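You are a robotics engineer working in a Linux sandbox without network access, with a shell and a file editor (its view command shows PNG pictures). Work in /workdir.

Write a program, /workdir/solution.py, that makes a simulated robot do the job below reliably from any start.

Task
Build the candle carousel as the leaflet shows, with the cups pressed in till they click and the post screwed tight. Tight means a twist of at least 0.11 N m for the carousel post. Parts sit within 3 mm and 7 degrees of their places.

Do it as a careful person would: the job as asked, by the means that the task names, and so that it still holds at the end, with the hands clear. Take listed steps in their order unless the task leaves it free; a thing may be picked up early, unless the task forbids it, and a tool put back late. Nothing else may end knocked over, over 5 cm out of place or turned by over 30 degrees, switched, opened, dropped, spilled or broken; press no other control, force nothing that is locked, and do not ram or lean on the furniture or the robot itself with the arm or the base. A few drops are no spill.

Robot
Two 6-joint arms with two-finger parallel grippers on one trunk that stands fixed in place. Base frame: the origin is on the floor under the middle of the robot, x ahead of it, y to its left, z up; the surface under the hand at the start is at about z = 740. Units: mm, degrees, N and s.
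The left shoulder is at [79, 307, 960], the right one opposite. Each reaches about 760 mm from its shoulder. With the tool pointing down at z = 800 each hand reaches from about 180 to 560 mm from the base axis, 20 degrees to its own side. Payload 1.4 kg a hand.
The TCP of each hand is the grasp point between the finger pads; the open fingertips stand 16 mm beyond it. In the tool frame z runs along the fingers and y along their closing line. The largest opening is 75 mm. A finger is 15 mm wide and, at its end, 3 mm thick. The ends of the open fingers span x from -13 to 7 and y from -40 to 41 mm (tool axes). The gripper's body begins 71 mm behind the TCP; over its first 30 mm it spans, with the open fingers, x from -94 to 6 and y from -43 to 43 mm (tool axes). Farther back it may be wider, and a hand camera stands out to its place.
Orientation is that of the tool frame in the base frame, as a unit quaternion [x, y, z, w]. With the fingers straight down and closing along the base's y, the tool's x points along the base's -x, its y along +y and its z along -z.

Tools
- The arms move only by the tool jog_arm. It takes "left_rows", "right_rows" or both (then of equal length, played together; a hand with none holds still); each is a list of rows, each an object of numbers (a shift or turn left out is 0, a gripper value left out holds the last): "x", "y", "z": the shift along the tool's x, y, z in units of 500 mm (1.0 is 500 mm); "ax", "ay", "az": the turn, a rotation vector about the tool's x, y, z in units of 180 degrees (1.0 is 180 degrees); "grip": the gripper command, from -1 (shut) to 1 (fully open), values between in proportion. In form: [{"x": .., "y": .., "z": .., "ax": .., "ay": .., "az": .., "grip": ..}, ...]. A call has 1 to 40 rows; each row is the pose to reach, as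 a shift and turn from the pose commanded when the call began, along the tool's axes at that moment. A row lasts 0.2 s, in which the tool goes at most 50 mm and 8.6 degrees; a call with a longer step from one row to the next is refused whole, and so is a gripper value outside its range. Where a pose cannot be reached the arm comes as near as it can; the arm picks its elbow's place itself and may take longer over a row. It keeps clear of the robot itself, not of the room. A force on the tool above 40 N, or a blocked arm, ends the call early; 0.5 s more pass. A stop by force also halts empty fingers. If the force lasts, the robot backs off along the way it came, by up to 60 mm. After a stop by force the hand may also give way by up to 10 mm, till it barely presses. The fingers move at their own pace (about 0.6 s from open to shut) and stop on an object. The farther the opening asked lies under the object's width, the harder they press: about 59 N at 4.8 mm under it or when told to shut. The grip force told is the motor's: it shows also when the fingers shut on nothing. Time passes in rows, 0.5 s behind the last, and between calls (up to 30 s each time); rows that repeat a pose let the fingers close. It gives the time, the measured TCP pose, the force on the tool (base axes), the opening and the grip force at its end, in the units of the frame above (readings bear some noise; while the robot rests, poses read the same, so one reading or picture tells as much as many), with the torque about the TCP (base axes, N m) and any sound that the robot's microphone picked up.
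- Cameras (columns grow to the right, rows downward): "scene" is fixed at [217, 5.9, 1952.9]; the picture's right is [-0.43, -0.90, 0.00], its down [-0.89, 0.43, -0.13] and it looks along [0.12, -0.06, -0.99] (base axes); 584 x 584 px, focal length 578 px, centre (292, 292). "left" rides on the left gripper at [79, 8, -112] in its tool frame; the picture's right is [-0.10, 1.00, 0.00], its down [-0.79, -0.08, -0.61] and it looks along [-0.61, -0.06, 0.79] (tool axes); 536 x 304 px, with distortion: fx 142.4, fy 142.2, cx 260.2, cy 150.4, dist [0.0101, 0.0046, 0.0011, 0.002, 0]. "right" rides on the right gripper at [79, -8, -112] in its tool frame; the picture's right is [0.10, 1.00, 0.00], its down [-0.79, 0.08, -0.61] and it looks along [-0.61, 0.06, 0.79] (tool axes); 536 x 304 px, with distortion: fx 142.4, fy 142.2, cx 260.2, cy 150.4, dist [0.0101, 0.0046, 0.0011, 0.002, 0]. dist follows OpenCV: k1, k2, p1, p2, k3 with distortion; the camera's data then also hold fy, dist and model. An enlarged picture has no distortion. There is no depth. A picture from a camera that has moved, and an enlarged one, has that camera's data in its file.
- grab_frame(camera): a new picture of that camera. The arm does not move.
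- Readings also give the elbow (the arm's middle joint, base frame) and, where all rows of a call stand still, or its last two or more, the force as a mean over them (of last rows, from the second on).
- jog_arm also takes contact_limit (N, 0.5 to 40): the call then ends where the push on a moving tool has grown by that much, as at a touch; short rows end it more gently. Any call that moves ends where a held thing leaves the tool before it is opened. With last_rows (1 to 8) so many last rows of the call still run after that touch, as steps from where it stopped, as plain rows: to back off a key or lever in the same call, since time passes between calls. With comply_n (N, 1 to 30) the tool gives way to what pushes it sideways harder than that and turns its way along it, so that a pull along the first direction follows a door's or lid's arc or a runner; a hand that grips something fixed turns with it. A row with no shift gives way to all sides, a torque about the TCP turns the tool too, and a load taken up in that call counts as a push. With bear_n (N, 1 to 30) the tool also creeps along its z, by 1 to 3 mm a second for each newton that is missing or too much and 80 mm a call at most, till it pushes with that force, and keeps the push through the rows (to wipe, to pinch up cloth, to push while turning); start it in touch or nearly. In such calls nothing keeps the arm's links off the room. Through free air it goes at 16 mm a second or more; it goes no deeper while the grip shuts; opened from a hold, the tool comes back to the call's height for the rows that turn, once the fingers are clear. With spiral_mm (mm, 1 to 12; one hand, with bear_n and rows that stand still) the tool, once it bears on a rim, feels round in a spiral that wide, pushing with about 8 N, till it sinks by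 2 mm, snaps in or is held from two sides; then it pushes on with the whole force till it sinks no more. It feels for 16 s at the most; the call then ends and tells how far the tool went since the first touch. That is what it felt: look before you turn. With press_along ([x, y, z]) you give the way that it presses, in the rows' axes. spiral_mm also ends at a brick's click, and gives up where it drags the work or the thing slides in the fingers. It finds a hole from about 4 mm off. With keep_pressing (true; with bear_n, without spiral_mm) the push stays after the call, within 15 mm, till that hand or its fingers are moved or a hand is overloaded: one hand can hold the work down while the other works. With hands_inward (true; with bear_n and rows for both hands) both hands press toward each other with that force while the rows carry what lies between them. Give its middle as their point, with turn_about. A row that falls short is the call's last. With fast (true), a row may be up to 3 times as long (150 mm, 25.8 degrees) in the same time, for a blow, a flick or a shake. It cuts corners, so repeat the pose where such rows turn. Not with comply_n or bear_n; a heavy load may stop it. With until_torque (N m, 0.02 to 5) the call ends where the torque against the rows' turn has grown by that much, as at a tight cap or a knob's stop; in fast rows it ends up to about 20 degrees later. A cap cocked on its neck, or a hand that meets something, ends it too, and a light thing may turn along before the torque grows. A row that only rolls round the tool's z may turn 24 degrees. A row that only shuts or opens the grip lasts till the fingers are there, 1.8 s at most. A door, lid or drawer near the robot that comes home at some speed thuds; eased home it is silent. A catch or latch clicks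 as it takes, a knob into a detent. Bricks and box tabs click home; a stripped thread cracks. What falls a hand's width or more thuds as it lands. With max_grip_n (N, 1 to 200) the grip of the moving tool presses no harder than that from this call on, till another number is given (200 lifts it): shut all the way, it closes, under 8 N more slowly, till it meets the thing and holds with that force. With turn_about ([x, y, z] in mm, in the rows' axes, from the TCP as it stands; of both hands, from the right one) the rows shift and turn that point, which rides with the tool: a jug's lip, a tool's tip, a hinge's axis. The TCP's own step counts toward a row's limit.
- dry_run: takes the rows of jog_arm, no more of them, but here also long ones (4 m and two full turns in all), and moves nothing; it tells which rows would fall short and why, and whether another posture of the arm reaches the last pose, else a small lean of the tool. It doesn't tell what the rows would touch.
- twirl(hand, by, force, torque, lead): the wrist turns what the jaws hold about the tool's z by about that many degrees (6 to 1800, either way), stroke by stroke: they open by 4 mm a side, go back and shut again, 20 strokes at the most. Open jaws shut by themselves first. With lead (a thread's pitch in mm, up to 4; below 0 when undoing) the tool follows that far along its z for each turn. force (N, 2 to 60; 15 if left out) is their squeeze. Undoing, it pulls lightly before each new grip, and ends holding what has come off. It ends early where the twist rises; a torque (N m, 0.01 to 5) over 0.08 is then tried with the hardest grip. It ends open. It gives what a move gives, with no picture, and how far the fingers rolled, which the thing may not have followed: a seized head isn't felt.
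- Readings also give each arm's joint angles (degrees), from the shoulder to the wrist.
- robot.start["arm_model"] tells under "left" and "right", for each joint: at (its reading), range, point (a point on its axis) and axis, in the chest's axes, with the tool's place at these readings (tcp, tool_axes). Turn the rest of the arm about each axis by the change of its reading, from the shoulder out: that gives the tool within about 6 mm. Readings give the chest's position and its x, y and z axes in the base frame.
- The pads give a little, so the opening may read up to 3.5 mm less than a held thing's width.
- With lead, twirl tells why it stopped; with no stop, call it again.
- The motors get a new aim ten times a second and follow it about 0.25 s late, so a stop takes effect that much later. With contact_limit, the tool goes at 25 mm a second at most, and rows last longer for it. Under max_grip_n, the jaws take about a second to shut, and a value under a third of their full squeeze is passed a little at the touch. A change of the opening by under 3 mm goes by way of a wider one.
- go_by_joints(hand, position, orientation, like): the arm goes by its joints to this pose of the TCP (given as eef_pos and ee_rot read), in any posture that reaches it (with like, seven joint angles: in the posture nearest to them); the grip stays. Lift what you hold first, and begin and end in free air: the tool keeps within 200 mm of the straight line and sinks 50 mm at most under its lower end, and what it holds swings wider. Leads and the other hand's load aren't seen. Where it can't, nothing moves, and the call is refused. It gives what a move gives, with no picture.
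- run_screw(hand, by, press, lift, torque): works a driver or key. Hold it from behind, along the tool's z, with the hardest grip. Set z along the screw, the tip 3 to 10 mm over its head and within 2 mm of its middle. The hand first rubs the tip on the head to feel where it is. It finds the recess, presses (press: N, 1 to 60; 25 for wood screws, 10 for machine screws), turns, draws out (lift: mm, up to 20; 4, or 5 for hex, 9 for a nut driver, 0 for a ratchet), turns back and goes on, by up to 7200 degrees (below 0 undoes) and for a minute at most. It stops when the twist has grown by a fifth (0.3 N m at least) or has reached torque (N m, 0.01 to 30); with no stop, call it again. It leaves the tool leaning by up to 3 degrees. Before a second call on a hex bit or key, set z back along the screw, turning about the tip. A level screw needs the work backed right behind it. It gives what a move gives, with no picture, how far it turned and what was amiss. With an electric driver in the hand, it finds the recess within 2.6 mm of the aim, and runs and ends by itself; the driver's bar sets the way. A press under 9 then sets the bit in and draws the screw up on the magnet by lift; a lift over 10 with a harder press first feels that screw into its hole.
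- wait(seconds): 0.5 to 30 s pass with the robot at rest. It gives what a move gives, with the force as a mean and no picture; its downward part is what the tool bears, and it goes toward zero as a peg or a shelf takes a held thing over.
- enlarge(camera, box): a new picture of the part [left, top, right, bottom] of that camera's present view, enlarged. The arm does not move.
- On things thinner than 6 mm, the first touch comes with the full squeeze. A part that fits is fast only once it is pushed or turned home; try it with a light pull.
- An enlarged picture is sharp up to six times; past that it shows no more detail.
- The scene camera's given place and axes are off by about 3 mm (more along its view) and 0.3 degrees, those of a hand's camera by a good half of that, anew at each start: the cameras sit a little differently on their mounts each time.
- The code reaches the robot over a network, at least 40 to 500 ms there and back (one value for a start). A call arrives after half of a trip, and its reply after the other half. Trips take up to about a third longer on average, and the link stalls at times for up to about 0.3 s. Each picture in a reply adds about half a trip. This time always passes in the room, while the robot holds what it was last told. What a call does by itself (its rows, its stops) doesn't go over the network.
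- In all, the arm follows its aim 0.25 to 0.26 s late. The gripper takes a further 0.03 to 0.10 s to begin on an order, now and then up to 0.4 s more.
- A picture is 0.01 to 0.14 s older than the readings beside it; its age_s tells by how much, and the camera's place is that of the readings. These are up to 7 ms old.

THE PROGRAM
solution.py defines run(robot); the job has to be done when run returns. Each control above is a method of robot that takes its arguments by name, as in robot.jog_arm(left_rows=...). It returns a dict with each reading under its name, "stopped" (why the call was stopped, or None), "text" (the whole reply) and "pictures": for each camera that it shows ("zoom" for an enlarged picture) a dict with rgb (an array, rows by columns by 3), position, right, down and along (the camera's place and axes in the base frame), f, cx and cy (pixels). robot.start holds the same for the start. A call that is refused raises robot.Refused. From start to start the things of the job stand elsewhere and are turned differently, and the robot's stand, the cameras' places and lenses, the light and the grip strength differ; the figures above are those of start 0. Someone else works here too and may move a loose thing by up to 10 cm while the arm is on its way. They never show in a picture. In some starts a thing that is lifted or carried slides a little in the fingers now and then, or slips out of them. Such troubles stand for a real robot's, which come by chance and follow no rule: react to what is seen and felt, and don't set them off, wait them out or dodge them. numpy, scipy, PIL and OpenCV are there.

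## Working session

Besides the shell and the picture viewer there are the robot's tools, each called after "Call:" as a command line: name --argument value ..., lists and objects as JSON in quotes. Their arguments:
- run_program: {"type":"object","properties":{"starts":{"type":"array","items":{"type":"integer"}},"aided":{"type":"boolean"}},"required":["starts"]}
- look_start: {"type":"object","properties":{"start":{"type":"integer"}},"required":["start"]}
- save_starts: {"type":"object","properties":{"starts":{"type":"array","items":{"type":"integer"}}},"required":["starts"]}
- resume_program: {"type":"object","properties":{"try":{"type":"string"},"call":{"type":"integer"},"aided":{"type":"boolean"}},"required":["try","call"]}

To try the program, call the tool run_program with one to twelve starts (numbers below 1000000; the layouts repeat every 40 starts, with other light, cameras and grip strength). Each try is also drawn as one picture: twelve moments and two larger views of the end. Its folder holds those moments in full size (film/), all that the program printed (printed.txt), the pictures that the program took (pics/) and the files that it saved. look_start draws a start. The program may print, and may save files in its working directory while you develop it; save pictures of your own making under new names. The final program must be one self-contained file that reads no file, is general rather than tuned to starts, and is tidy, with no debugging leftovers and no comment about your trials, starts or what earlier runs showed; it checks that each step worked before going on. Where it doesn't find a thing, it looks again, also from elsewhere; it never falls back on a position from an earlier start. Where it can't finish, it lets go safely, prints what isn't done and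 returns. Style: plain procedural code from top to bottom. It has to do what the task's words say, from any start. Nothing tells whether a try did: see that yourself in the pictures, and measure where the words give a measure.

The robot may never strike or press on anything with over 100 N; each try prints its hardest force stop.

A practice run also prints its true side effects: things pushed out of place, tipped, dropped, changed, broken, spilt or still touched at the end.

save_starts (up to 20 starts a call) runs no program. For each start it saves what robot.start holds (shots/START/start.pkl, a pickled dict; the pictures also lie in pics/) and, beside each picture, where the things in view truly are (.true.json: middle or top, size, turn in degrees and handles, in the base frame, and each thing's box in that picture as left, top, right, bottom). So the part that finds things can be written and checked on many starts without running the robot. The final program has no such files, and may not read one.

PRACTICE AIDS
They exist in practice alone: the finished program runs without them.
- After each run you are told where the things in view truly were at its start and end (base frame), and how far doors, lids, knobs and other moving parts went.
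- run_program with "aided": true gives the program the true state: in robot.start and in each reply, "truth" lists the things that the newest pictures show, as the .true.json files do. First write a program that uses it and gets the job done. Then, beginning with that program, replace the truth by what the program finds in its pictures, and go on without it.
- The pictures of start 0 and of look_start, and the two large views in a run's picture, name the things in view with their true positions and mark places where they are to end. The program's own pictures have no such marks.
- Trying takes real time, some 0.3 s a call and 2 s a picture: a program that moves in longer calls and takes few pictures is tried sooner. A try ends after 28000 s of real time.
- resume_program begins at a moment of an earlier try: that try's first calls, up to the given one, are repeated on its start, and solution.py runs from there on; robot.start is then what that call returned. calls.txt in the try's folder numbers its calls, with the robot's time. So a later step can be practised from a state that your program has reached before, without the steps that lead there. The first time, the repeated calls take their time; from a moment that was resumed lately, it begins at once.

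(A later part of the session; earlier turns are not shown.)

```bash
cd /workdir && cat src/7_hands.py
```

```text
# ---------------------------------------------------------------- watching the work

def joint_model(group):
    """The shape of the first of these things together with the others."""
    frame = inv(group[0]["pose"])
    solids = [solid for thing in group for solid in moved(MODELS[thing["kind"]]["solids"], frame @ thing["pose"])]
    return make_model(solids, MODELS[group[0]["kind"]]["holes"], 2.0)


def find(thing, picture, reach=5.0, turns=()):
    """The pose and quality with which a thing shows in a picture, near where it is expected or turned by these angles.

    Where cups cover some of the base's holes, a turn of the base counts only if the cups bear it out.
    """
    pose, group = thing["pose"], [thing] + [cup for cup in done_of("cup") if cup["on"] is thing]
    level = thing["kind"] not in ("vane", "candle") and tilt_of(pose) < 4 and (thing["done"] or not thing["on"])
    prior = shift(*pose[:3, 3]) @ turn(Z, yaw_of(pose)) if level else pose
    spread = (4, 4, 1, 0.15, 0.15, 2) if level else (4, 4, 1, 1.5, 1.5, 2)
    guesses = [prior] + [prior @ turn(Z, degrees) for degrees in turns]
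    for radius in np.arange(6.5, reach, 6.5):
        guesses += list(shift(*ring(radius, count=int(radius)).T) @ prior)
    pose, quality = best_fit(MODELS[thing["kind"]], guesses, picture, spread, 5, others(thing))
    turned = yaw_of(inv(prior) @ pose)
    if len(group) > 1 and abs(turned) > 1:
        pose, _ = best_fit(joint_model(group), [pose, pose @ turn(Z, -turned)], picture, spread, 3, others(*group))
    return pose, quality


def measure(thing, picture, reach=5.0, turns=()):
    """Correct a thing's pose by a picture, and the carousel's too if it is built in; tells whether it shows."""
    pose, quality = find(thing, picture, reach, turns)
    shows = quality > GOOD_FIT - 0.06 * (thing["kind"] == "hub")
    if shows:
        if thing["done"]:
            relocate(root_of(thing), shift(*(pose - thing["pose"])[:3, 3]) @ root_of(thing)["pose"])
        relocate(thing, pose)
    return shows


def sight(hand, thing, reach=5.0, turns=()):
    if state[hand]["load"]:
        relocate(state[hand]["load"], load_pose(hand))
    if not any(measure(thing, snap(hand, corners_of(thing), far + 3), far, turns) for far in (reach, 2 * reach)):
        thing["unsure"] = True
        raise Trouble(f"the {thing['kind']} is not where it was seen")


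def load_pose(hand):
    return tool_of(hand) @ state[hand]["in hand"]


def holds(hand):
    return -4.5 < opening_of(hand) - state[hand]["width"] < 2


def sight_load(hand):
    """Find how the part sits between the fingers, where it may have slid or turned; tells whether it shows."""
    arm = state[hand]
    part = arm["load"]
    if not holds(hand):
        raise Trouble(f"the {part['kind']} has slipped from the fingers")
    relocate(part, load_pose(hand))
    picture = snap(hand, corners_of(part), 12)
    pads, model, riders = picture["tool"] @ shift(z=10), MODELS[part["kind"]], with_riders(part)[1:]
    results = []
    for slides, pitches in (((0, -5, 5), (0, -10, 10)), ((-9, -3, 3, 9), np.arange(-60, 61, 15))):
        for x, z, pitch in zip(*grid(slides, slides, pitches)):
            guess = pads @ shift(x, 0, z) @ turn(Y, pitch) @ shift(z=-10) @ arm["in hand"]
            pose, quality = fit(model, guess, picture, (2, 0.6, 2, 1, 3, 1.5), 3, riders, pads)
            results.append((quality - 0.03 * bool(results), pose))
        quality, pose = max(results, key=lambda result: result[0])
        if quality > 0.7:
            break
    if quality > GOOD_FIT:
        arm["in hand"] = inv(picture["tool"]) @ pose
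        relocate(part, pose)
    arm["misses"] += quality <= GOOD_FIT
    return quality > GOOD_FIT


def view(thing, distance, again=False):
    """Bring a free hand's camera over a thing; again means from elsewhere than the last times, or with the other hand.

    From straight above, a fallen cup would look the same both ways up, and an upright candle much like an empty hole.
    """
    slant = {"cup": 42 * ("cup" in state["fallen"]), "candle": 25 * (tilt_of(thing["pose"]) < 30)}.get(thing["kind"], 0)
    earlier = thing["views"] = thing["views"][-3:] if again else []
    options = []
    for hand in HANDS:
        postures = [joints for side, joints in earlier if side == hand]
        cost, joints = viewpoint(hand, middle_of(thing), distance, postures, slant, thing)
        cost += stretch(hand, middle_of(thing), 330) / 4 + 10 * len(postures) + 1000 * bool(state[hand]["load"])
        options.append((cost, hand, joints))
    _, hand, joints = min(options, key=lambda option: option[0])
    earlier.append((hand, go_to(hand, joints)))
    return hand


def match_riders(thing, picture):
    """Turn the base or the hub to where it fits a picture best with what it carries; tells whether it shows."""
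    rotor = [rider for hub in all_of("hub") if hub is not thing for rider in with_riders(hub)]
    group = [member for member in with_riders(thing) if not any(member is one for one in rotor)]
    model, turns = joint_model(group), np.arange(0.0, 360, 10)
    fits = [fit(model, thing["pose"] @ turn(Z, degrees), picture, (4, 4, 2, 0.5, 0.5, 5), 6, others(*group))
            for degrees in turns]
    pose, quality = fits[np.argmax([quality for _, quality in fits] + 0.03 * np.cos(np.radians(turns)))]
    log('riders', thing["kind"], 'q %.2f' % quality, 'turn %.0f' % yaw_of(inv(thing["pose"]) @ pose))  # DEV
    if quality > GOOD_FIT:
        relocate(thing, thing["pose"] @ turn(Z, yaw_of(inv(thing["pose"]) @ pose)))
    return quality > GOOD_FIT


def look_for(thing, reach, again=False):
    """Look at a thing from close by, and search for it this far round where it is thought to be."""
    kind, before = thing["kind"], thing["pose"]
    picture = snap(view(thing, 130 + MODELS[kind]["radius"] + 1.3 * reach, again), corners_of(thing), reach)
    if thing["on"]:
        return (kind != "hub" or match_riders(thing, picture)) and measure(thing, picture, 10)
    yaws = np.array(RESTING[kind][0][1], float)
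    ways = [(shift(*-before[:2, 3]) @ before, yaws - yaws[len(yaws) // 2])]
    if len(with_riders(thing)) == 1:
        ways += resting_ways(kind, picture, middle_of(thing), apart_from(thing), reach)
    pose, quality = recognise(kind, picture, middle_of(thing), apart_from(thing), reach, ways)
    laden = kind == "base" and len(done_of("cup")) > 0
    if quality > CLUES[kind][4] - 0.25 * laden:
        relocate(thing, shift(*pose[:3, 3]) @ turn(Z, yaw_of(pose)) if kind == "base" else pose)
        if not laden or match_riders(thing, picture):
            return True
        relocate(thing, before)
    return False


def search(thing):
    """Look for a loose thing that is not where it was seen: round about, then all over the table."""
    kind, riders = thing["kind"], with_riders(thing)
    if look_for(thing, 130) and look_for(thing, 20):
        return True
    state["fallen"].add(kind)
    if look_for(thing, 130, True) and look_for(thing, 20):
        return True
    pictures = table_pictures(0)
    things[:] = others(*riders)
    try:
        found = find_all({kind: len(all_of(kind)) + 1}, pictures)
        pose = things.pop()["pose"] if found else thing["pose"]
    finally:
        things.extend(riders)
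    relocate(thing, pose)
    if found and (look_for(thing, 20) or look_for(thing, 20, True)):
        return True
    state["in vain"].append(middle_of(thing))
    return False


def on_table(part):
    """A part's pose if it had fallen straight down."""
    return shift(z=TABLE - corners_of(part)[:, 2].min()) @ part["pose"]


def come_loose(part):
    """Note that a part is out of its place with all that sat on it, and may lie any way round."""
    for rider in with_riders(part):
        rider.update(on=None, seat=None, done=False, fast=False, unsure=True)
        state["fallen"].add(rider["kind"])


def strayed(part):
    """Whether a part that does not show in its place is found elsewhere; if so, it is noted there."""
    state["fallen"].add(part["kind"])
    double = add_thing(part["kind"], on_table(part))
    try:
        found = search(double)
    finally:
        things[:] = others(double)
    if found:
        come_loose(part)
        part["pose"] = double["pose"]
    return found


def measure_neighbours(part):
    """From where a part was last looked at, measure the things so close to it that they bear on how it can be taken."""
    hand, balls = part["views"][-1][0], part_balls(part["kind"], part["pose"])
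    for thing in others(part, *all_of("leaflet")):
        if not thing["on"] and model_gaps(balls.T[None, :3], balls[:, 3], placed([thing]), 35)[0] < 35:
            measure(thing, snap(hand, corners_of(thing), 18), 15)


def inspect(thing):
    """Find a thing's pose anew, searching for it if it has gone."""
    if not look_for(thing, 20, thing["failures"] > 0):
        if thing["on"]:
            root = root_of(thing)
            if not look_for(root, 20):
                look_for(root, 130, True)
            if not (look_for(thing, 20, True) or look_for(thing, 20, True)):
                strayed(thing)
        elif not (look_for(thing, 20, True) or search(thing)):
            raise Trouble(f"a {thing['kind']} was not found")
    if thing["kind"] in PARTS and not thing["on"]:
        measure_neighbours(thing)
    thing["unsure"] = False


def check_seat(hand, part):
    """Look whether a part sits in its seat, from where the hand is or from elsewhere; if not, it is to do again."""
    kind, seen_amiss = part["kind"], 0
    mark = part if kind == "hub" else part["on"]
    for attempt in range(4):
        if attempt:
            hand = view(part, 190, attempt > 1)
        if measure(mark, snap(hand, corners_of(mark), 13), 10):
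            if mark is part:
                return
            goal = seat_pose(kind, part["on"], part["seat"])
            relocate(part, goal @ turn(Z, yaw_of(inv(goal) @ part["pose"])) if kind != "vane" else goal @ DROOP)
            pose, quality = find(part, snap(hand, corners_of(part)), 8)
            error = inv(goal) @ pose
            log('sits', kind, 'q %.2f' % quality, error[:3, 3], 'tilt %.1f' % tilt_of(error))  # DEV
            sits = norm(error[:2, 3]) < 5 and abs(error[2, 3]) < PARTS[kind]["within"] and tilt_of(error) < 10
            if quality > GOOD_FIT and sits:
                return
            seen_amiss += quality > 0.8
    if seen_amiss > 1:
        come_loose(part)
    elif not strayed(part):
        return
    raise Trouble(f"a {kind} does not sit well")


# ---------------------------------------------------------------- taking and placing

def approach(hand, part, grasp, width, hover):
    """Bring the open fingers round a part, correcting by the camera on the way down."""
    set_fingers(hand, width + FINGER_ROOM)
    go_to(hand, joints_for(hand, raised(part["pose"] @ grasp, hover)))
    state[hand].update(width=width, hover=hover, top=tool_of(hand)[2, 3])
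    sight(hand, part, 10)
    settle(hand, raised(part["pose"] @ grasp, hover - 4), 3, 25)
    settle(hand, raised(part["pose"] @ grasp, 14), 3)
    if screened(part, put(tool_of(hand), [state[hand]["mount"][:3, 3]]))[0] < 0.7:
        sight(hand, part)
    settle(hand, part["pose"] @ grasp, 1.0)


def rise(hand):
    """Go back up to the height from which the hand came down, or as far as the arm reaches."""
    top, state[hand]["top"] = state[hand]["top"], None
    if top is not None:
        path = line_to(hand, raised(tool_of(hand), max(0.0, top - tool_of(hand)[2, 3])))
        drive(hand, path[joint_room(hand, path) > 0], 12.0)


def clasp(hand, part):
    set_fingers(hand, 0)
    if not holds(hand):
        raise Trouble(f"the fingers missed the {part['kind']}")


def unclasp(hand):
    relax(hand)
    state[hand]["load"] = None
    set_fingers(hand, state[hand]["width"] + FINGER_ROOM)


def comes_along(hand, rack, slot, aside):
    """Whether the camera shows that a rack has been lifted and taken aside by the slot this far from its middle."""
    picture = snap(hand, put(rack["pose"], slab((slot - 70, slot + 70), (-20, 30), (0, 45))))
    far_end = -np.copysign(RACK_END, slot)
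    along, share = grid((0, -5, 5), (0, 0.5, 1))
    swing = np.degrees(share * aside / (slot - far_end))
    guesses = rack["pose"] @ shift(far_end + along) @ turn(Z, swing) @ turn(Y, -1.4 * swing) @ shift(-far_end)
    pose, quality = best_fit(MODELS[rack["kind"]], guesses, picture, (3, 3, 3, 3, 2, 2), 5, others(rack))
    log('rack q %.2f' % quality, (put(inv(rack["pose"]) @ pose, [(slot, 0, 26)]) - [slot, 0, 26])[0].round(1));overlay(picture, [(MODELS[rack["kind"]], pose)], f"{picture.get('id', 0):04d}_0_rack {quality:.2f}")  # DEV
    return quality > 0.3 and put(inv(rack["pose"]) @ pose, [(slot, 0, 26)])[0, Y] > aside / 2


def draw_out(hand, vane, rack):
    """Ease a vane out of its slot with a wobble; drawn straight, it may jam there and take the rack along."""
    grasp, peg = inv(vane["pose"]) @ tool_of(hand), put(vane["pose"], [(0, 0, -6)])[0]
    slot = RACK_SLOTS[np.argmin(abs(RACK_SLOTS - put(inv(rack["pose"]), [peg])[0, X]))]
    relocate(rack, shift(*peg) @ turn(Z, yaw_of(rack["pose"])) @ shift(-slot, 0, -19.6))
    upright = shift(*peg) @ turn(Z, yaw_of(vane["pose"])) @ turn(Y, 1.5)
    start, phase, aside = upright @ shift(z=6) @ grasp, np.linspace(0, 1, 33)[1:], 13
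    move(hand, start, 3.0)
    for wobble in (2.5, 4, 5.5):
        roll, pitch, yaw = wobble * np.sin(2 * np.pi * np.outer((3, 4, 5), phase))
        poses = shift(z=13 * phase) @ upright @ turn(X, roll) @ turn(Y, pitch) @ turn(Z, yaw) @ shift(z=6)
        drive(hand, reachable(hand, joints_for(hand, poses @ grasp)), 6.0)
        move(hand, shift(z=20) @ start, 4.0)
        move(hand, shift(*aside * rack["pose"][:2, Y], 20) @ start, 4.0)
        vane["pose"] = tool_of(hand) @ inv(grasp)
        if not comes_along(hand, rack, slot, aside):
            return
        move(hand, shift(z=20) @ start, 4.0)
        move(hand, start, 3.0)
    vane.update(pose=tool_of(hand) @ inv(grasp), unsure=True)
    raise Trouble("a vane sticks in its rack")


def pick(hand, part, grasp, width, hover):
    approach(hand, part, grasp, width, hover)
    clasp(hand, part)
    for rack in all_of("vane rack") if part["kind"] == "vane" and tilt_of(part["pose"]) < 12 else ():
        if np.all(abs(put(inv(rack["pose"]), [part["pose"][:3, 3]])[0] - [0, 0, 26]) < [RACK_END, 20, 8]):
            draw_out(hand, part, rack)
    part.update(on=None, seat=None)
    state[hand].update({"load": part, "in hand": inv(grasp), "misses": 0})
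    state.update({"hub turns": 0, "clicked": False})
    rise(hand)
    sight_load(hand)


def bring_over(hand, goal):
    arm = state[hand]
    go_to(hand, joints_for(hand, raised(goal @ inv(arm["in hand"]), arm["hover"])))
    arm["top"] = tool_of(hand)[2, 3]


def set_down(hand, goal):
    """Put the part in the hand on the table, by feel if it does not show."""
    arm = state[hand]
    part = arm["load"]
    bring_over(hand, goal)
    sight_load(hand)
    settle(hand, raised(goal @ inv(arm["in hand"]), 8), 2.5, 12 + 5 * arm["misses"])
    move(hand, goal @ inv(arm["in hand"]), 3.0, 1.5)
    relocate(part, shift(*(load_pose(hand) - goal)[:2, 3]) @ goal)
    part["moves"] += 1
    unclasp(hand)
    rise(hand)


def nudge(part, hand, start, end, width, outcome):
    """Shift a part that cannot be taken as it lies along the table, with the fingers shut behind it or on it."""
    part["moves"] += 1
    set_fingers(hand, width + FINGER_ROOM, 10)
    go_to(hand, joints_for(hand, raised(start, 35)))
    planned = middle_of(part)
    measure(part, snap(hand, corners_of(part), 13), 10)
    error = shift(*middle_of(part) - planned)
    state[hand].update(width=width, top=tool_of(hand)[2, 3])
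    part["unsure"] = True
    settle(hand, error @ start, 2.0)
    set_fingers(hand, 0, 10)
    move(hand, error @ end, 6.0)
    relocate(part, outcome)
    set_fingers(hand, width + FINGER_ROOM, 10)
    move(hand, error @ shift(*(start - end)[:3, 3] / 10) @ end)
    rise(hand)


def peek(hand, post):
    """The hub in the hand hides the post, so swing the arm aside for a look, ending with its play on the way back."""
    arm = state[hand]
    move(hand, shift(z=arm["top"] - tool_of(hand)[2, 3]) @ tool_of(hand))
    joints = joints_of(hand)
    swings = np.outer([-1, 1], np.eye(6)[0]) * np.degrees(80 / norm((post["pose"] - arm_root(hand))[:2, 3]))
    swings = np.vstack([swings, joints_for(hand, shift(*ring(80, count=12).T) @ tool_of(hand)) - joints])
    swings = swings[joint_room(hand, joints + 1.3 * swings) > 0]
    gaps = gaps_at(hand, joints + 1.3 * swings, carried_by(hand), others(arm["load"]))[:, 0]
    ahead, beside, _ = put(inv(tool_at(hand, joints + swings)), [middle_of(post)])[:, 0].T
    hidden = lack(np.maximum(ahead, abs(beside)), 70) - ahead / 20
    swing = swings[np.argmin(hidden + 20 * lack(gaps, 15) + norm(swings[:, 1:], axis=1) / 3)]
    drive(hand, [joints + 1.3 * swing, joints + swing], 20.0)
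    try:
        sight(hand, post["on"], 10)
        sight(hand, post)
    finally:
        drive(hand, [joints], 20.0)


def line_up(hand, support, seat, height, within, reach=5.0):
    """Hold the part this high above its seat, correcting by what the camera shows of its support."""
    for attempt in range(4):
        if support["kind"] != "post":
            sight(hand, support, reach)
        elif not attempt:
            peek(hand, support)
        goal = support["pose"] @ shift(z=height) @ seat
        error = as_step(inv(goal) @ load_pose(hand))
        if norm(error[:2]) < within and abs(error[2]) < 3 and norm(error[3:]) < 2:
            return
        settle(hand, goal @ inv(state[hand]["in hand"]), 9, 9)


def height_over(hand, support, seat, force):
    """How far the pressed part is above its seat; for the post, which must not be let go early, the camera tells."""
    pose, quality = find(support, snap(hand, corners_of(support))) if support["kind"] == "base" else (None, 0)
    log('height by readings %.1f' % ((load_pose(hand) - support["pose"] @ seat)[2, 3] + ARM_FLEX * force))  # DEV
    if quality > GOOD_FIT:
        return (load_pose(hand) - pose @ seat)[2, 3]
    return (load_pose(hand) - support["pose"] @ seat)[2, 3] + ARM_FLEX * force


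def push_home(hand, part, support, seat):
    """Lower the part into its seat and press it; tells whether it went in, as a cup shows by its click.

    The soft arm gives way sideways when it is sent deeper than it can go, so it is aimed anew at the height reached.
    """
    kind = part["kind"]
    goal = support["pose"] @ seat @ inv(state[hand]["in hand"])
    move(hand, goal, 3.0, 0.0)
    for force in PARTS[kind]["push"] * np.array([1, 1.4, 1.8]):
        gap = (tool_of(hand) - goal)[2, 3]
        if gap > 2.5:
            move(hand, shift(z=gap - 1) @ goal, 3.0, 0.0)
        drive(hand, [], 3.0, force)
        part["fast"] = kind == "cup" and state["clicked"]
        height = np.nan if kind == "cup" else height_over(hand, support, seat, force)
        log('pushed', kind, force, 'gap %.1f height %.1f' % (gap, height), 'clicks', state["clicked"], state["reading"][hand + "_contact_force"])  # DEV
        if part["fast"] or -8 < height < PARTS[kind]["within"]:
            return True
    return False


def insert(hand, goal, support, number):
    """Put the part in the hand into a seat; if it catches on the rim, lift it and try again a little aside."""
    arm = state[hand]
    part = arm["load"]
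    kind, seat = part["kind"], inv(support["pose"]) @ goal
    low = PARTS[kind]["depth"] + 7
    bring_over(hand, goal)
    sight_load(hand)
    line_up(hand, support, seat, arm["hover"] - 4, 2.5, 10)
    for aside in shift(*np.vstack([np.zeros((2, 3)), ring(2.0, count=4)]).T):
        settle(hand, support["pose"] @ shift(z=low) @ seat @ inv(arm["in hand"]), 9, 9)
        if not sight_load(hand):
            raise Trouble(f"the {kind} does not show between the fingers")
        line_up(hand, support, aside @ seat, low, 0.8)
        if push_home(hand, part, support, aside @ seat):
            unclasp(hand)
            relocate(part, support["pose"] @ seat)
            part.update(on=support, seat=number, done=kind != "post")
            rise(hand)
            return
        relax(hand)
    arm["misses"] += 1
    support["unsure"] = True
    raise Trouble(f"the {kind} does not go into its seat")


def stroke(hand, thing, grasps, force, **options):
    """Take hold of a thing, turn it along a row of grasps and let go.

    Tells whether the twist rose and stopped the turn, and how far the hand hung back as it set off.
    """
    clasp(hand, thing)
    tools = thing["pose"] @ grasps
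    path = reachable(hand, joints_for(hand, shift(*(tool_of(hand) - tools[0])[:3, 3]) @ tools))
    drive(hand, path[1:3], 4.0, force)
    lag = as_step(tool_of(hand) @ inv(tool_at(hand, path[:3][-1])))[5]
    stopped = follow(hand, path[3:], 4.0, force, **options)
    unclasp(hand)
    if stopped and "torque" not in stopped:
        raise Trouble(f"the {hand} arm was stopped: {stopped}")
    return bool(stopped), lag


def screw(post):
    """Turn the post home stroke by stroke, pressing so that the base stays put, till the twist rises twice running."""
    base = post["on"]
    hand, grasps, width = plan_stroke(post, -200)
    log('strokes', hand, len(grasps), tilt_of(grasps[0]))  # DEV
    approach(hand, post, grasps[0], width, HOVER["post"])
    tight = 0
    for _ in range(3 + 450 // len(grasps)):
        yaw = yaw_of(base["pose"])
        stopped, lag = stroke(hand, post, grasps, 14.0, until_torque=0.18)
        sight(hand, base, 8, np.arange(-45.0, 45, 7.5))
        slip = wrap(yaw_of(base["pose"]) - yaw)
        tight = tight + 1 if stopped or abs(slip) > 10 else tight + 0.5 if lag > 1.8 else 0
        post["pose"] = post["pose"] @ turn(Z, -slip)
        sight(hand, post)
        height = (post["pose"] - base["pose"])[2, 3]
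        log('stroke', 'stopped' * bool(stopped), 'lag %.1f slip %.1f' % (lag, slip), 'height %.1f' % height)  # DEV
        if tight >= 2 and height < 2:
            post.update(pose=base["pose"].copy(), done=True, fast=True)
            rise(hand)
            return
        path = reachable(hand, joints_for(hand, post["pose"] @ grasps))
        drive(hand, path[np.argmin(norm(path - joints_of(hand), axis=1))::-1], 20.0)
        sight(hand, post)
        settle(hand, post["pose"] @ grasps[0], 1.5)
    raise Trouble("the post does not get tight")


def turn_hub(hub, degrees):
    state["hub turns"] += 1
    hand, grasps, width = plan_stroke(hub, degrees)
    approach(hand, hub, grasps[0], width, HOVER["hub"])
    hub["unsure"] = True
    stroke(hand, hub, grasps, 0.0)
    relocate(hub, hub["pose"] @ grasps[-1] @ inv(grasps[0]))
    hub["unsure"] = False
    rise(hand)
    sight(hand, hub, 5, (-8, 8))
```

```bash
cd /workdir && cat src/6_plan.py
```

```text
# ---------------------------------------------------------------- choosing grasps

PAD = np.array([(-6, 0, 16), (4.7, 0, 16), (6.3, 0, 14), (6.3, 0, -12), (-29, 0, -12), (-8, 0, 14)])
FINGER_ROOM = 12.0      # how much wider than the part the fingers open
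NUDGE = 45.0            # how far a part that cannot be taken is swept
DRAG = 80.0             # and how far it is dragged
HARD = 90.0             # the cost above which a part is hard to take
REGRASP = 25.0          # the cost of putting a part down to take it another way


def pinches(kind, frame, width, floor, depth=9.5, leans=np.arange(-50, 111, 10)):
    """Grasps (tool pose, width) that close along a frame's y and lean from its -z, the fingertips above a floor."""
    tools = pointing(0, leans.astype(float)) @ shift(1, 0, -depth)
    tools = frame @ shift(z=np.maximum(0, floor - put(tools, PAD)[..., 2].min(1))) @ tools
    balls = np.vstack([finger_balls(width + 2), finger_balls(width + FINGER_ROOM), BODY_BALLS,
                       CAMERA_BALLS + [0, 0, 0, 18]])
    gaps = model_gaps(centres_of(tools, balls), balls[:, 3], [(MODELS[kind], np.eye(4))])
    return [(tool, width) for tool in tools[gaps > 0.3]]


def rod_pinches(kind, heights, width):
    """From the top end, and across the rod so shallowly that it can be taken lying."""
    grasps = pinches(kind, shift(z=heights[0]), width, -20)
    for height in heights:
        for pitch, leans in ((90, np.arange(0, 61, 15)), (-90, np.arange(-60, 1, 15))):
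            grasps += pinches(kind, shift(z=height) @ turn(Y, pitch), width, 1.8 - width / 2, leans=leans)
    return grasps


def vane_pinches():
    """Across the block's ends at the two corners that the blade leaves free, across its sides, and from top to peg."""
    grasps = []
    for flip in turn(Z, np.array([0.0, 180])):
        for corner in (shift(0, -2.5, 15) @ turn(X, 35), shift(0, 2.5, 7) @ turn(X, 215)):
            grasps += pinches("vane", corner @ turn(Z, 90) @ flip, 16, -2.3, 11, np.arange(-50, 86, 7.5))
        grasps += pinches("vane", shift(-1, 0, 10) @ flip, 12, -7, leans=np.arange(-30, 61, 15))
        for rest, _ in RESTING["vane"][:2]:
            frame = inv(rest) @ shift(*put(rest, [(0, 0, 3)])[0, :2], TABLE + 5) @ flip
            grasps += pinches("vane", frame, 31, -3.5, 12, np.arange(-10, 51, 15))
    return grasps


RIM = shift(38, 0, -8.5) @ turn(Y, 90) @ turn(Z, np.array([90.0, -90]))      # where a hub on its back is taken
GRASPS = {
    "base": pinches("base", shift(z=8), 7.4, -5.5, leans=np.arange(-30, 51, 10)),
    "post": rod_pinches("post", (146, 90, 35), 20),
    "cup": pinches("cup", shift(z=8), 20.8, -6.5) + pinches("cup", shift(z=12), 20.8, -6.5, leans=np.arange(42, 58, 3))
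    + pinches("cup", shift(z=-10) @ turn(X, 180), 15.8, -3.5, 12),
    "candle": rod_pinches("candle", [48], 12.5),
    "hub": pinches("hub", shift(z=15), 22, -12) + pinches("hub", shift(z=22), 22, -6.5, leans=np.arange(-20, 41, 10))
    + [grasp for frame in RIM for grasp in pinches("hub", frame, 17, -6, leans=np.arange(-30, 46, 15))],
    "vane": vane_pinches(),
}
# How high above its goal the hand waits and looks.
HOVER = {"base": 40, "post": 62, "cup": 35, "candle": 45, "hub": 55, "vane": 35}
# The parts in the leaflet's order: how many, what they go on, their seats there, how deep they go in,
# how hard they are pressed, and how near the seat they must then be.
PARTS = {
    "post": dict(count=1, support="base", seats=[shift(z=4.5)], depth=8, push=3, within=2.5),
    "cup": dict(count=4, support="base", seats=CUP_HOLES @ shift(z=6), depth=6, push=14, within=0),
    "candle": dict(count=4, support="cup", seats=[shift(z=2)], depth=14, push=4, within=5),
    "hub": dict(count=1, support="post", seats=[shift(z=181)], depth=30, push=5, within=5),
    "vane": dict(count=6, support="hub", seats=SOCKETS, depth=12, push=4, within=3),
}
# The ways in which parts are put on the table, and ways from which they topple into the first of these when let go.
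PUT_DOWN = {"post": [resting(0), resting(11.5, 90)], "cup": [rest for rest, _ in RESTING["cup"]],
            "candle": [resting(0), resting(6.5, 90)], "hub": [resting(17)],
            "vane": [rest for rest, _ in RESTING["vane"][:3]]}
TOPPLING = {"hub": [resting(41.3, 40)], "vane": [resting(12, 0, -25), resting(16.1, -8, -125), resting(17.1, -8, -131)]}


def lack(value, wanted):
    return np.maximum(wanted - value, 0)


def rate(hand, tools, width, hover, around):
    """The cost of coming down to each of these tool poses; it rises steeply near the limits of what can be done."""
    cost = np.full(len(tools), np.inf)
    balls = hand_balls(hand, width + FINGER_ROOM)
    height = np.min(tools[:, 2, :3] @ balls[:, :3].T - balls[:, 3], 1) + tools[:, 2, 3] - TABLE
    downward = np.flatnonzero((tools[:, Z, Z] < 0.05) & (abs(tools[:, Z, Y]) < 0.85) & (height > -1.5))
    for some in np.array_split(downward, 1 + len(downward) // 1000):
        joints = joints_for(hand, np.array([raised(tools[some], share * hover) for share in (0, 0.45, 1)]))
        room = joint_room(hand, joints).min(0)
        some, joints, room = some[room > 1], joints[:, room > 1], room[room > 1]
        if len(some):
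            gap, height = gaps_at(hand, joints.reshape(-1, 6), balls, around, far=8).reshape(3, -1, 2).min(0).T
            sight = tools[some, :3, :3] @ (state[hand]["mount"][:3, 3] - [0, 0, 10])
            slant = np.degrees(np.arccos(sight[:, 2] / norm(sight, axis=1)))
            comfort = (lack(room, 14) ** 2 / 4 + 3 * lack(gap, 8) + lack(40, slant) ** 2 / 40
                       + 80 * tools[some, Z, Y] ** 2 + (180 - tilt_of(tools[some])) ** 2 / 150
                       + abs(joints[0, :, 4:] - [90, 0]).sum(1) / 30)
            risk = 20 * (lack(room, 5) + lack(gap, 0.8) + lack(height, -0.3))
            camera = put(raised(tools[some], hover), [state[hand]["mount"][:3, 3]])[:, 0]
            risk += 60 * behind(SHELF["planes"][0], camera, put(tools[some], [(0, 0, 10)])[:, 0], 0.0)
            risk += sum(40 * (norm(joints - posture, axis=2).min(0) < 10) for posture in state[hand]["barred"])
            cost[some] = np.where(np.minimum(gap, height) > -1.5, comfort + risk, np.inf)
    return cost


def rate_grasps(hand, kind, grasps, poses, around):
    """For each pose of a part and each grasp, the least cost and its tool pose; round parts are taken from any side."""
    frames, widths = map(np.array, zip(*grasps))
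    spins = turn(Z, np.arange(0.0, 1 if kind == "vane" else 360, 15))
    tools = (np.array(poses)[:, None] @ spins)[:, None] @ frames[:, None]
    cost = np.empty(tools.shape[:3])
    for width in set(widths):
        alike = tools[:, widths == width]
        rated = rate(hand, alike.reshape(-1, 4, 4), width, HOVER[kind], around)
        cost[:, widths == width] = rated.reshape(alike.shape[:3])
    return cost.min(2), np.take_along_axis(tools, cost.argmin(2)[..., None, None, None], 2)[:, :, 0]


def done_of(kind):
    return [thing for thing in all_of(kind) if thing["done"]]


def free_seats(kind):
    """The supports and seat numbers that wait for such a part; vanes go in clockwise, to leave room for the hand."""
    def taken(support, number):
        return any(part["on"] is support and part["seat"] == number for part in done_of(kind))

    seats = [(support, number) for support in done_of(PARTS[kind]["support"])
             for number in range(len(PARTS[kind]["seats"])) if not taken(support, number)]
    return [(hub, number) for hub, number in seats if kind == "vane" and taken(hub, (number + 1) % 6)] or seats


def seat_pose(kind, support, number):
    return support["pose"] @ PARTS[kind]["seats"][number]


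def rate_seats(hand, part, grasps):
    """To press hard, the soft arm is sent well below the seat, where it must still keep clear of the shelf."""
    kind = part["kind"]
    around = others(part) + [dict(kind="shelf", pose=shift(-5, 0, 40))] * (kind == "cup")
    return rate_grasps(hand, kind, grasps, [seat_pose(kind, *seat) for seat in free_seats(kind)], around)


def rate_finishes(part):
    """For each hand and grasp, the least cost of seating the part, and the turn of the hub that this takes."""
    turns = np.arange(-180.0, 180, 15) if part["kind"] == "vane" and state["hub turns"] < 4 else np.zeros(1)
    support = all_of(PARTS[part["kind"]]["support"])[0]
    pose, costs = support["pose"], []
    for degrees in turns:
        relocate(support, pose @ turn(Z, degrees))
        costs.append([rate_seats(hand, part, GRASPS[part["kind"]])[0].min(0) for hand in HANDS])
    relocate(support, pose)
    costs = np.array(costs) + np.where(turns == 0, 0, 8 + abs(turns) / 30)[:, None, None]
    return costs.min(0), turns[costs.argmin(0)]


def table_spots(thing, margin):
    """Places this far within the table's edges, and how much room each has all round once the thing is away."""
    spots = np.column_stack(grid(np.arange(220.0, 600, 20), np.arange(-500.0, 501, 20), [TABLE + 10]))
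    low, high = state["table seen"]
    spots = spots[np.all((spots[:, :2] > low + margin) & (spots[:, :2] < high - margin), 1)]
    shelf = SHELF, shift(z=TABLE - SHELF["corners"][:, 2].min())
    return spots, model_gaps(spots[..., None], np.zeros(1), placed(apart_from(thing)) + [shelf], 150)


def stretch(hand, points, easy):
    """A rough cost of working at each of these points; up to the easy distance from the shoulder it is nothing."""
    distance = norm((points - arm_root(hand)[:3, 3])[..., :2], axis=-1)
    return (lack(easy, distance) ** 2 + lack(distance, 300) ** 2) / 400


def crowding(spots, point):
    """A rough cost of having the carousel and a loose part this close together."""
    return lack(norm((spots - point)[:, :2], axis=1), 190) ** 2 / 100


def part_gaps(part, poses):
    balls = part_balls(part["kind"], np.eye(4))
    return model_gaps(centres_of(poses, balls), balls[:, 3], placed(others(part)))


def table_poses(part):
    """Poses for putting a part down at roomy spots handy for one arm or both; also each one's way of lying and gap."""
    kind, model = part["kind"], MODELS[part["kind"]]
    spots, room = table_spots(part, model["radius"] + 20)
    left, right = (stretch(hand, spots, 330) for hand in HANDS)
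    common = (norm(spots - middle_of(part), axis=1) / 100 + crowding(spots, all_of("base")[0]["pose"][:3, 3])
              + 3 * lack(room, min(model["radius"], 60) + 30))
    chosen, poses, ways = [], [], []
    for cost in [left, right, left + right] * 2:
        chosen.append(spots[np.argmin(cost + common + 1000 * sum(norm(spots - spot, axis=1) < 100 for spot in chosen))])
    for way, rest in enumerate(PUT_DOWN[kind] + TOPPLING.get(kind, [])):
        upright = kind != "vane" and abs(rest[2, 2]) > 0.99
        for pose in turn(Z, np.arange(0.0, 1 if upright else 360, 20 if kind == "vane" else 45)) @ rest:
            poses += [shift(*(spot - put(pose, [model["middle"]])[0])[:2]) @ pose for spot in chosen]
            ways += [way] * len(chosen)
    return np.array(poses), np.array(ways), part_gaps(part, np.array(poses))


def rate_detours(part, finishes):
    """The cost of going on from each grasp by way of the table, the table poses, and the cost from each of these."""
    poses, ways, gaps = table_poses(part)
    reach, _ = rate_picks(part, poses)
    detours, toppling = finishes, ways >= len(PUT_DOWN[part["kind"]])
    for _ in range(4):
        onward = (reach + np.minimum(finishes, detours)[:, None]).min((0, 2))
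        onward[toppling] = np.resize(onward[ways == 0], toppling.sum()) + 10
        onward[gaps < 8] = np.inf
        detours = REGRASP + (reach + onward[:, None]).min(1)
    return detours, poses[gaps >= 8], onward[gaps >= 8]


def grounded(part):
    """A part's pose, with the small error in height taken out if it lies on the table."""
    gap = corners_of(part)[:, 2].min() - TABLE
    return shift(z=-gap if gap < 4 else 0) @ part["pose"]


def rate_picks(part, poses):
    """For each hand, pose of the part and grasp, the cost of taking it, and the tool pose."""
    kind = part["kind"]
    return map(np.array, zip(*(rate_grasps(hand, kind, GRASPS[kind], poses, others(part)) for hand in HANDS)))


def pick_cost(part, around):
    """The least cost of taking a part as it lies among these things."""
    kind = part["kind"]
    return min(rate_grasps(hand, kind, GRASPS[kind], [grounded(part)], around)[0].min() for hand in HANDS)


def hemmed_in():
    """A vane that could hardly be taken any more once the carousel stands finished, if there is one."""
    finished = dict(kind="carousel", pose=all_of("base")[0]["pose"])
    near = [vane for vane in all_of("vane") if vane["moves"] + vane["failures"] < 2
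            and norm((middle_of(vane) - finished["pose"][:3, 3])[:2]) < 300]
    return next((vane for vane in near if pick_cost(vane, others(vane) + [finished]) > HARD), None)


def in_the_way(part):
    """A loose part that is better moved before this one is taken, if there is one."""
    cost = pick_cost(part, others(part))
    near = [thing for thing in others(part) if thing["kind"] in PARTS and not thing["done"]
            and thing["moves"] + thing["failures"] < 2 and norm(middle_of(thing) - middle_of(part)) < 250]
    least = pick_cost(part, others(part, *near)) if cost > HARD else cost
    if not least < cost - 30:
        return None
    for thing in list(near):
        rest = [other for other in near if other is not thing]
        near = rest if pick_cost(part, others(part, *rest)) < least + 10 else near
    return min(near, key=lambda thing: pick_cost(thing, others(thing)))


def plan_pick(part):
    """The hand, grasp and width to take a part with, and how far to turn the hub before that."""
    grasps, pose = GRASPS[part["kind"]], grounded(part)
    picks, tools = rate_picks(part, [pose])
    picks = picks[:, 0] + dice.uniform(0, min(4 * part["failures"] + part["moves"] ** 2, 20), picks[:, 0].shape)
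    finishes, turns = rate_finishes(part) if part["kind"] == state["step"] else np.zeros((2, *picks.shape))
    onward = finishes
    if np.min(picks + finishes) > picks.min() + REGRASP + 15:
        onward = np.minimum(finishes, rate_detours(part, finishes)[0])
    if not np.isfinite(picks + onward).any():
        raise Trouble(f"no way was found to take the {part['kind']} to its place")
    side, k = np.unravel_index(np.argmin(picks + onward), picks.shape)
    degrees = turns[side, k] if onward[side, k] == finishes[side, k] else 0
    log('plan', part["kind"], HANDS[side], k, 'pick %.0f onward %.0f finish %.0f best pick %.0f best finish %.0f' % (picks[side, k], onward[side, k], finishes[side, k], picks.min(), finishes.min()), 'turn', degrees, 'tilts', round(180 - tilt_of(tools[side, 0, k])), round(180 - tilt_of(grasps[k][0])))  # DEV
    return HANDS[side], inv(pose) @ tools[side, 0, k], grasps[k][1], degrees


def sweeps(pushes, way, length):
    """Pushes at a part's end with shut fingers, which swing it and carry it more or less far.

    Gives the likely motions for each push, and for each way of making one: its number, path, azimuth, lean and cost.
    """
    swing = np.degrees(np.arctan2(NUDGE * np.sin(np.radians(way)), length))
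    motions = [shift(share * NUDGE) @ turn(Z, share * swing + askew)
               for share, askew in ((1, 0), (0.7, -10), (0.7, 10))]
    k, back, azimuth, lean = grid(range(len(way)), range(12, 70, 8), range(-120, 121, 20), range(-45, 46, 15))
    return motions, k, pushes[k] @ shift(np.linspace(-back, NUDGE - 15, 3)), azimuth, lean, back + 25


def drags(pushes, way):
    """The same for pinching a part's end as it comes, and dragging it."""
    motions = [shift(DRAG) @ turn(Z, askew) for askew in (0, -10, 10)]
    k, flip, lean = grid(np.arange(len(way)), (0, 180), np.arange(-60, 61, 10))
    return motions, k, pushes[k] @ shift(np.linspace(0, DRAG, 3))[:, None], (yaw_of(pushes) - way)[k] + flip, lean, 0


def best_nudge(part, pushes, width, motions, k, paths, azimuth, lean, extra):
    """The merit of the best of these sweeps or drags, the cost of it and of then taking the part, and its plan."""
    variants = [pushes @ motion @ inv(pushes) @ grounded(part) for motion in motions]
    outcomes = variants[0]
    picks = np.mean([np.minimum(next(rate_picks(part, poses)).min((0, 2)), 200) for poses in variants], 0)
    remote = np.min([stretch(hand, outcomes[:, :3, 3], 330) for hand in HANDS], 0) + 3 * lack(outcomes[:, X, 3], 260)
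    afterwards = picks + remote / 3 + 10 * lack(part_gaps(part, outcomes), 8)
    afterwards += dice.uniform(0, 10 * part["moves"], len(picks))
    tools = shift(*np.moveaxis(paths[..., :3, 3], -1, 0)) @ pointing(azimuth, lean) @ shift(z=-15)
    tools[..., Z, 3] += 0.1 * abs(lean)
    stages = list(zip(tools, (things, others(part), others(part))))
    costs = np.array([np.mean([rate(hand, stage, width, 35, around) for stage, around in stages], 0) for hand in HANDS])
    total = costs + extra + afterwards[k]
    side, best = np.unravel_index(total.argmin(), total.shape)
    log('nudge', part["kind"], middle_of(part), HANDS[side], 'width %.0f total %.0f' % (width, total.min()), 'cost %.0f' % costs[side, best], 'pick then %.0f' % picks[k[best]], tools[0, best, :2, 3], tools[-1, best, :2, 3], lean[best])  # DEV
    plan = HANDS[side], tools[0, best], tools[-1, best], width, outcomes[k[best]]
    return total.min(), costs[side, best] + picks[k[best]], plan


def plan_nudge(part):
    """Hand, first and last tool pose, width and likely outcome of shifting a part by one end; None if needless."""
    as_it_lies = pick_cost(part, others(part))
    lies_on_table = not part["on"] and corners_of(part)[:, 2].min() <= TABLE + 6
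    if not lies_on_table or as_it_lies < HARD + 40 * (part["moves"] - part["failures"]):
        return None
    middle, sizes, angle = cv2.minAreaRect(corners_of(part)[:, :2].astype(np.float32))
    half = abs(sizes[0] - sizes[1]) / 2 + 1
    end, way = grid((0, 180), np.arange(0.0, 360, 30))
    pushes = shift(*middle, TABLE + 3) @ turn(Z, angle + 90 * (sizes[1] > sizes[0]) + end) @ shift(half) @ turn(Z, way)
    options = [best_nudge(part, pushes, -FINGER_ROOM, *sweeps(pushes, way, 2 * half))]
    if min(sizes) + FINGER_ROOM < FULL_OPENING:
        options.append(best_nudge(part, pushes, min(sizes), *drags(pushes, way)))
    _, cost, plan = min(options, key=lambda option: option[0])
    return plan if cost < as_it_lies else None


def plan_put_down(hand, poses, onward):
    """The cost and pose of the best of the table poses for the part in the hand; it may be let go a little above."""
    arm = state[hand]
    lifts = np.array([0.0, 2, 4, 7, 11])
    costs, tools = rate_grasps(hand, arm["load"]["kind"], [(inv(arm["in hand"]), arm["width"])],
                               (shift(z=lifts)[:, None] @ poses).reshape(-1, 4, 4), others(arm["load"]))
    costs = costs[:, 0] + (np.minimum(onward, 1000) + lifts[:, None] ** 2).ravel()
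    return costs.min(), tools[costs.argmin(), 0] @ arm["in hand"]


def plan_set_aside(hand):
    """A pose on the table for the part in the hand, if possible lying the usual way."""
    poses, ways, gaps = table_poses(state[hand]["load"])
    cost, pose = plan_put_down(hand, poses, 50 * lack(gaps, 8) + 30 * (ways > 0))
    if not np.isfinite(cost):
        raise Trouble(f"no way was found to put the {state[hand]['load']['kind']} anywhere")
    return pose


def plan_delivery(hand):
    """Where to take the part in the hand: its pose there, and the seat, or None if it must go by way of the table."""
    arm = state[hand]
    part = arm["load"]
    if part["kind"] != state["step"] or not free_seats(part["kind"]):
        return plan_set_aside(hand), None
    costs, tools = rate_seats(hand, part, [(inv(arm["in hand"]), arm["width"])])
    costs = costs[:, 0] + dice.uniform(0, min(4 * part["failures"], 20), len(costs)) + 40 * arm["misses"]
    best = costs.argmin()
    log('seat costs', costs.round())  # DEV
    if costs[best] > 70:
        cost, pose = plan_put_down(hand, *rate_detours(part, rate_finishes(part)[0])[1:])
        log('table cost', cost.round(), pose[:3, 3], yaw_of(pose).round(), tilt_of(pose).round())  # DEV
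        if cost + REGRASP + 15 < costs[best]:
            return pose, None
    if not np.isfinite(costs[best]):
        return plan_set_aside(hand), None
    return tools[best, 0] @ arm["in hand"], free_seats(part["kind"])[best]


def plan_stroke(thing, degrees):
    """The hand and the row of grasps round a thing's axis that turn it by this much, or as far as is comfortable."""
    kind = thing["kind"]
    spins = turn(Z, np.arange(0.0, 360, 5) * np.sign(degrees))
    options = [(hand, grasp, width) for hand in HANDS for grasp, width in GRASPS[kind] if tilt_of(grasp) > 125]
    costs = np.array([rate(hand, thing["pose"] @ spins @ grasp, width, HOVER[kind], others(thing))
                      for hand, grasp, width in options])
    choices = []
    for steps in range(min(3, round(abs(degrees) / 5)), round(abs(degrees) / 5) + 1):
        worst = np.max([np.roll(costs, -k, 1) for k in range(steps + 1)], 0)
        strokes = abs(degrees) / 5 / steps
        choices.append((worst.min() + 12 * strokes, steps, *np.unravel_index(worst.argmin(), worst.shape)))
    cost, steps, option, first = min(choices)
    if not np.isfinite(cost):
        raise Trouble(f"the {kind} cannot be turned where it stands")
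    hand, grasp, width = options[option]
    return hand, np.roll(spins, -first, 0)[:steps + 1] @ grasp, width


def plan_carry(base):
    """Hand, grasp, width, hover and goal for taking the carousel to where the arms work better; None if needless."""
    spots, room = table_spots(base, 110)
    spots = np.vstack([base["pose"][:3, 3], spots[room >= 110]])
    costs = []
    for kind in PARTS:
        costs += [np.min([stretch(hand, spots, 390) + stretch(hand, middle_of(part), 500) for hand in HANDS], 0)
                  for part in all_of(kind) if not part["done"]]
    costs = np.mean(costs, 0) + norm((spots - spots[0])[:, :2], axis=1) / 100
    for part in things:
        if part["kind"] == "vane" or part["kind"] in PARTS and not part["on"] and middle_of(part)[X] < 230:
            costs += crowding(spots, np.maximum(middle_of(part), [250, -np.inf, 0])) / 2
    kind = "post" if done_of("post") else "base"
    for k in np.argsort(costs)[:10]:
        if costs[k] < costs[0] - 5:
            goal = shift(*(spots[k] - spots[0])[:2]) @ base["pose"]
            around = others(*done_of("post"))
            rated = [rate_grasps(hand, kind, GRASPS[kind], [base["pose"]], around) for hand in HANDS]
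            ends = [rate_grasps(hand, kind, GRASPS[kind], [goal], apart_from(base)) for hand in HANDS]
            total = np.array([start[0][0] + end[0][0] for start, end in zip(rated, ends)])
            if total.min() < 80:
                side, g = np.unravel_index(total.argmin(), total.shape)
                grasp = inv(base["pose"]) @ rated[side][1][0, g]
                return HANDS[side], grasp, GRASPS[kind][g][1], HOVER[kind], ends[side][1][0, g] @ inv(grasp)
    return None
```

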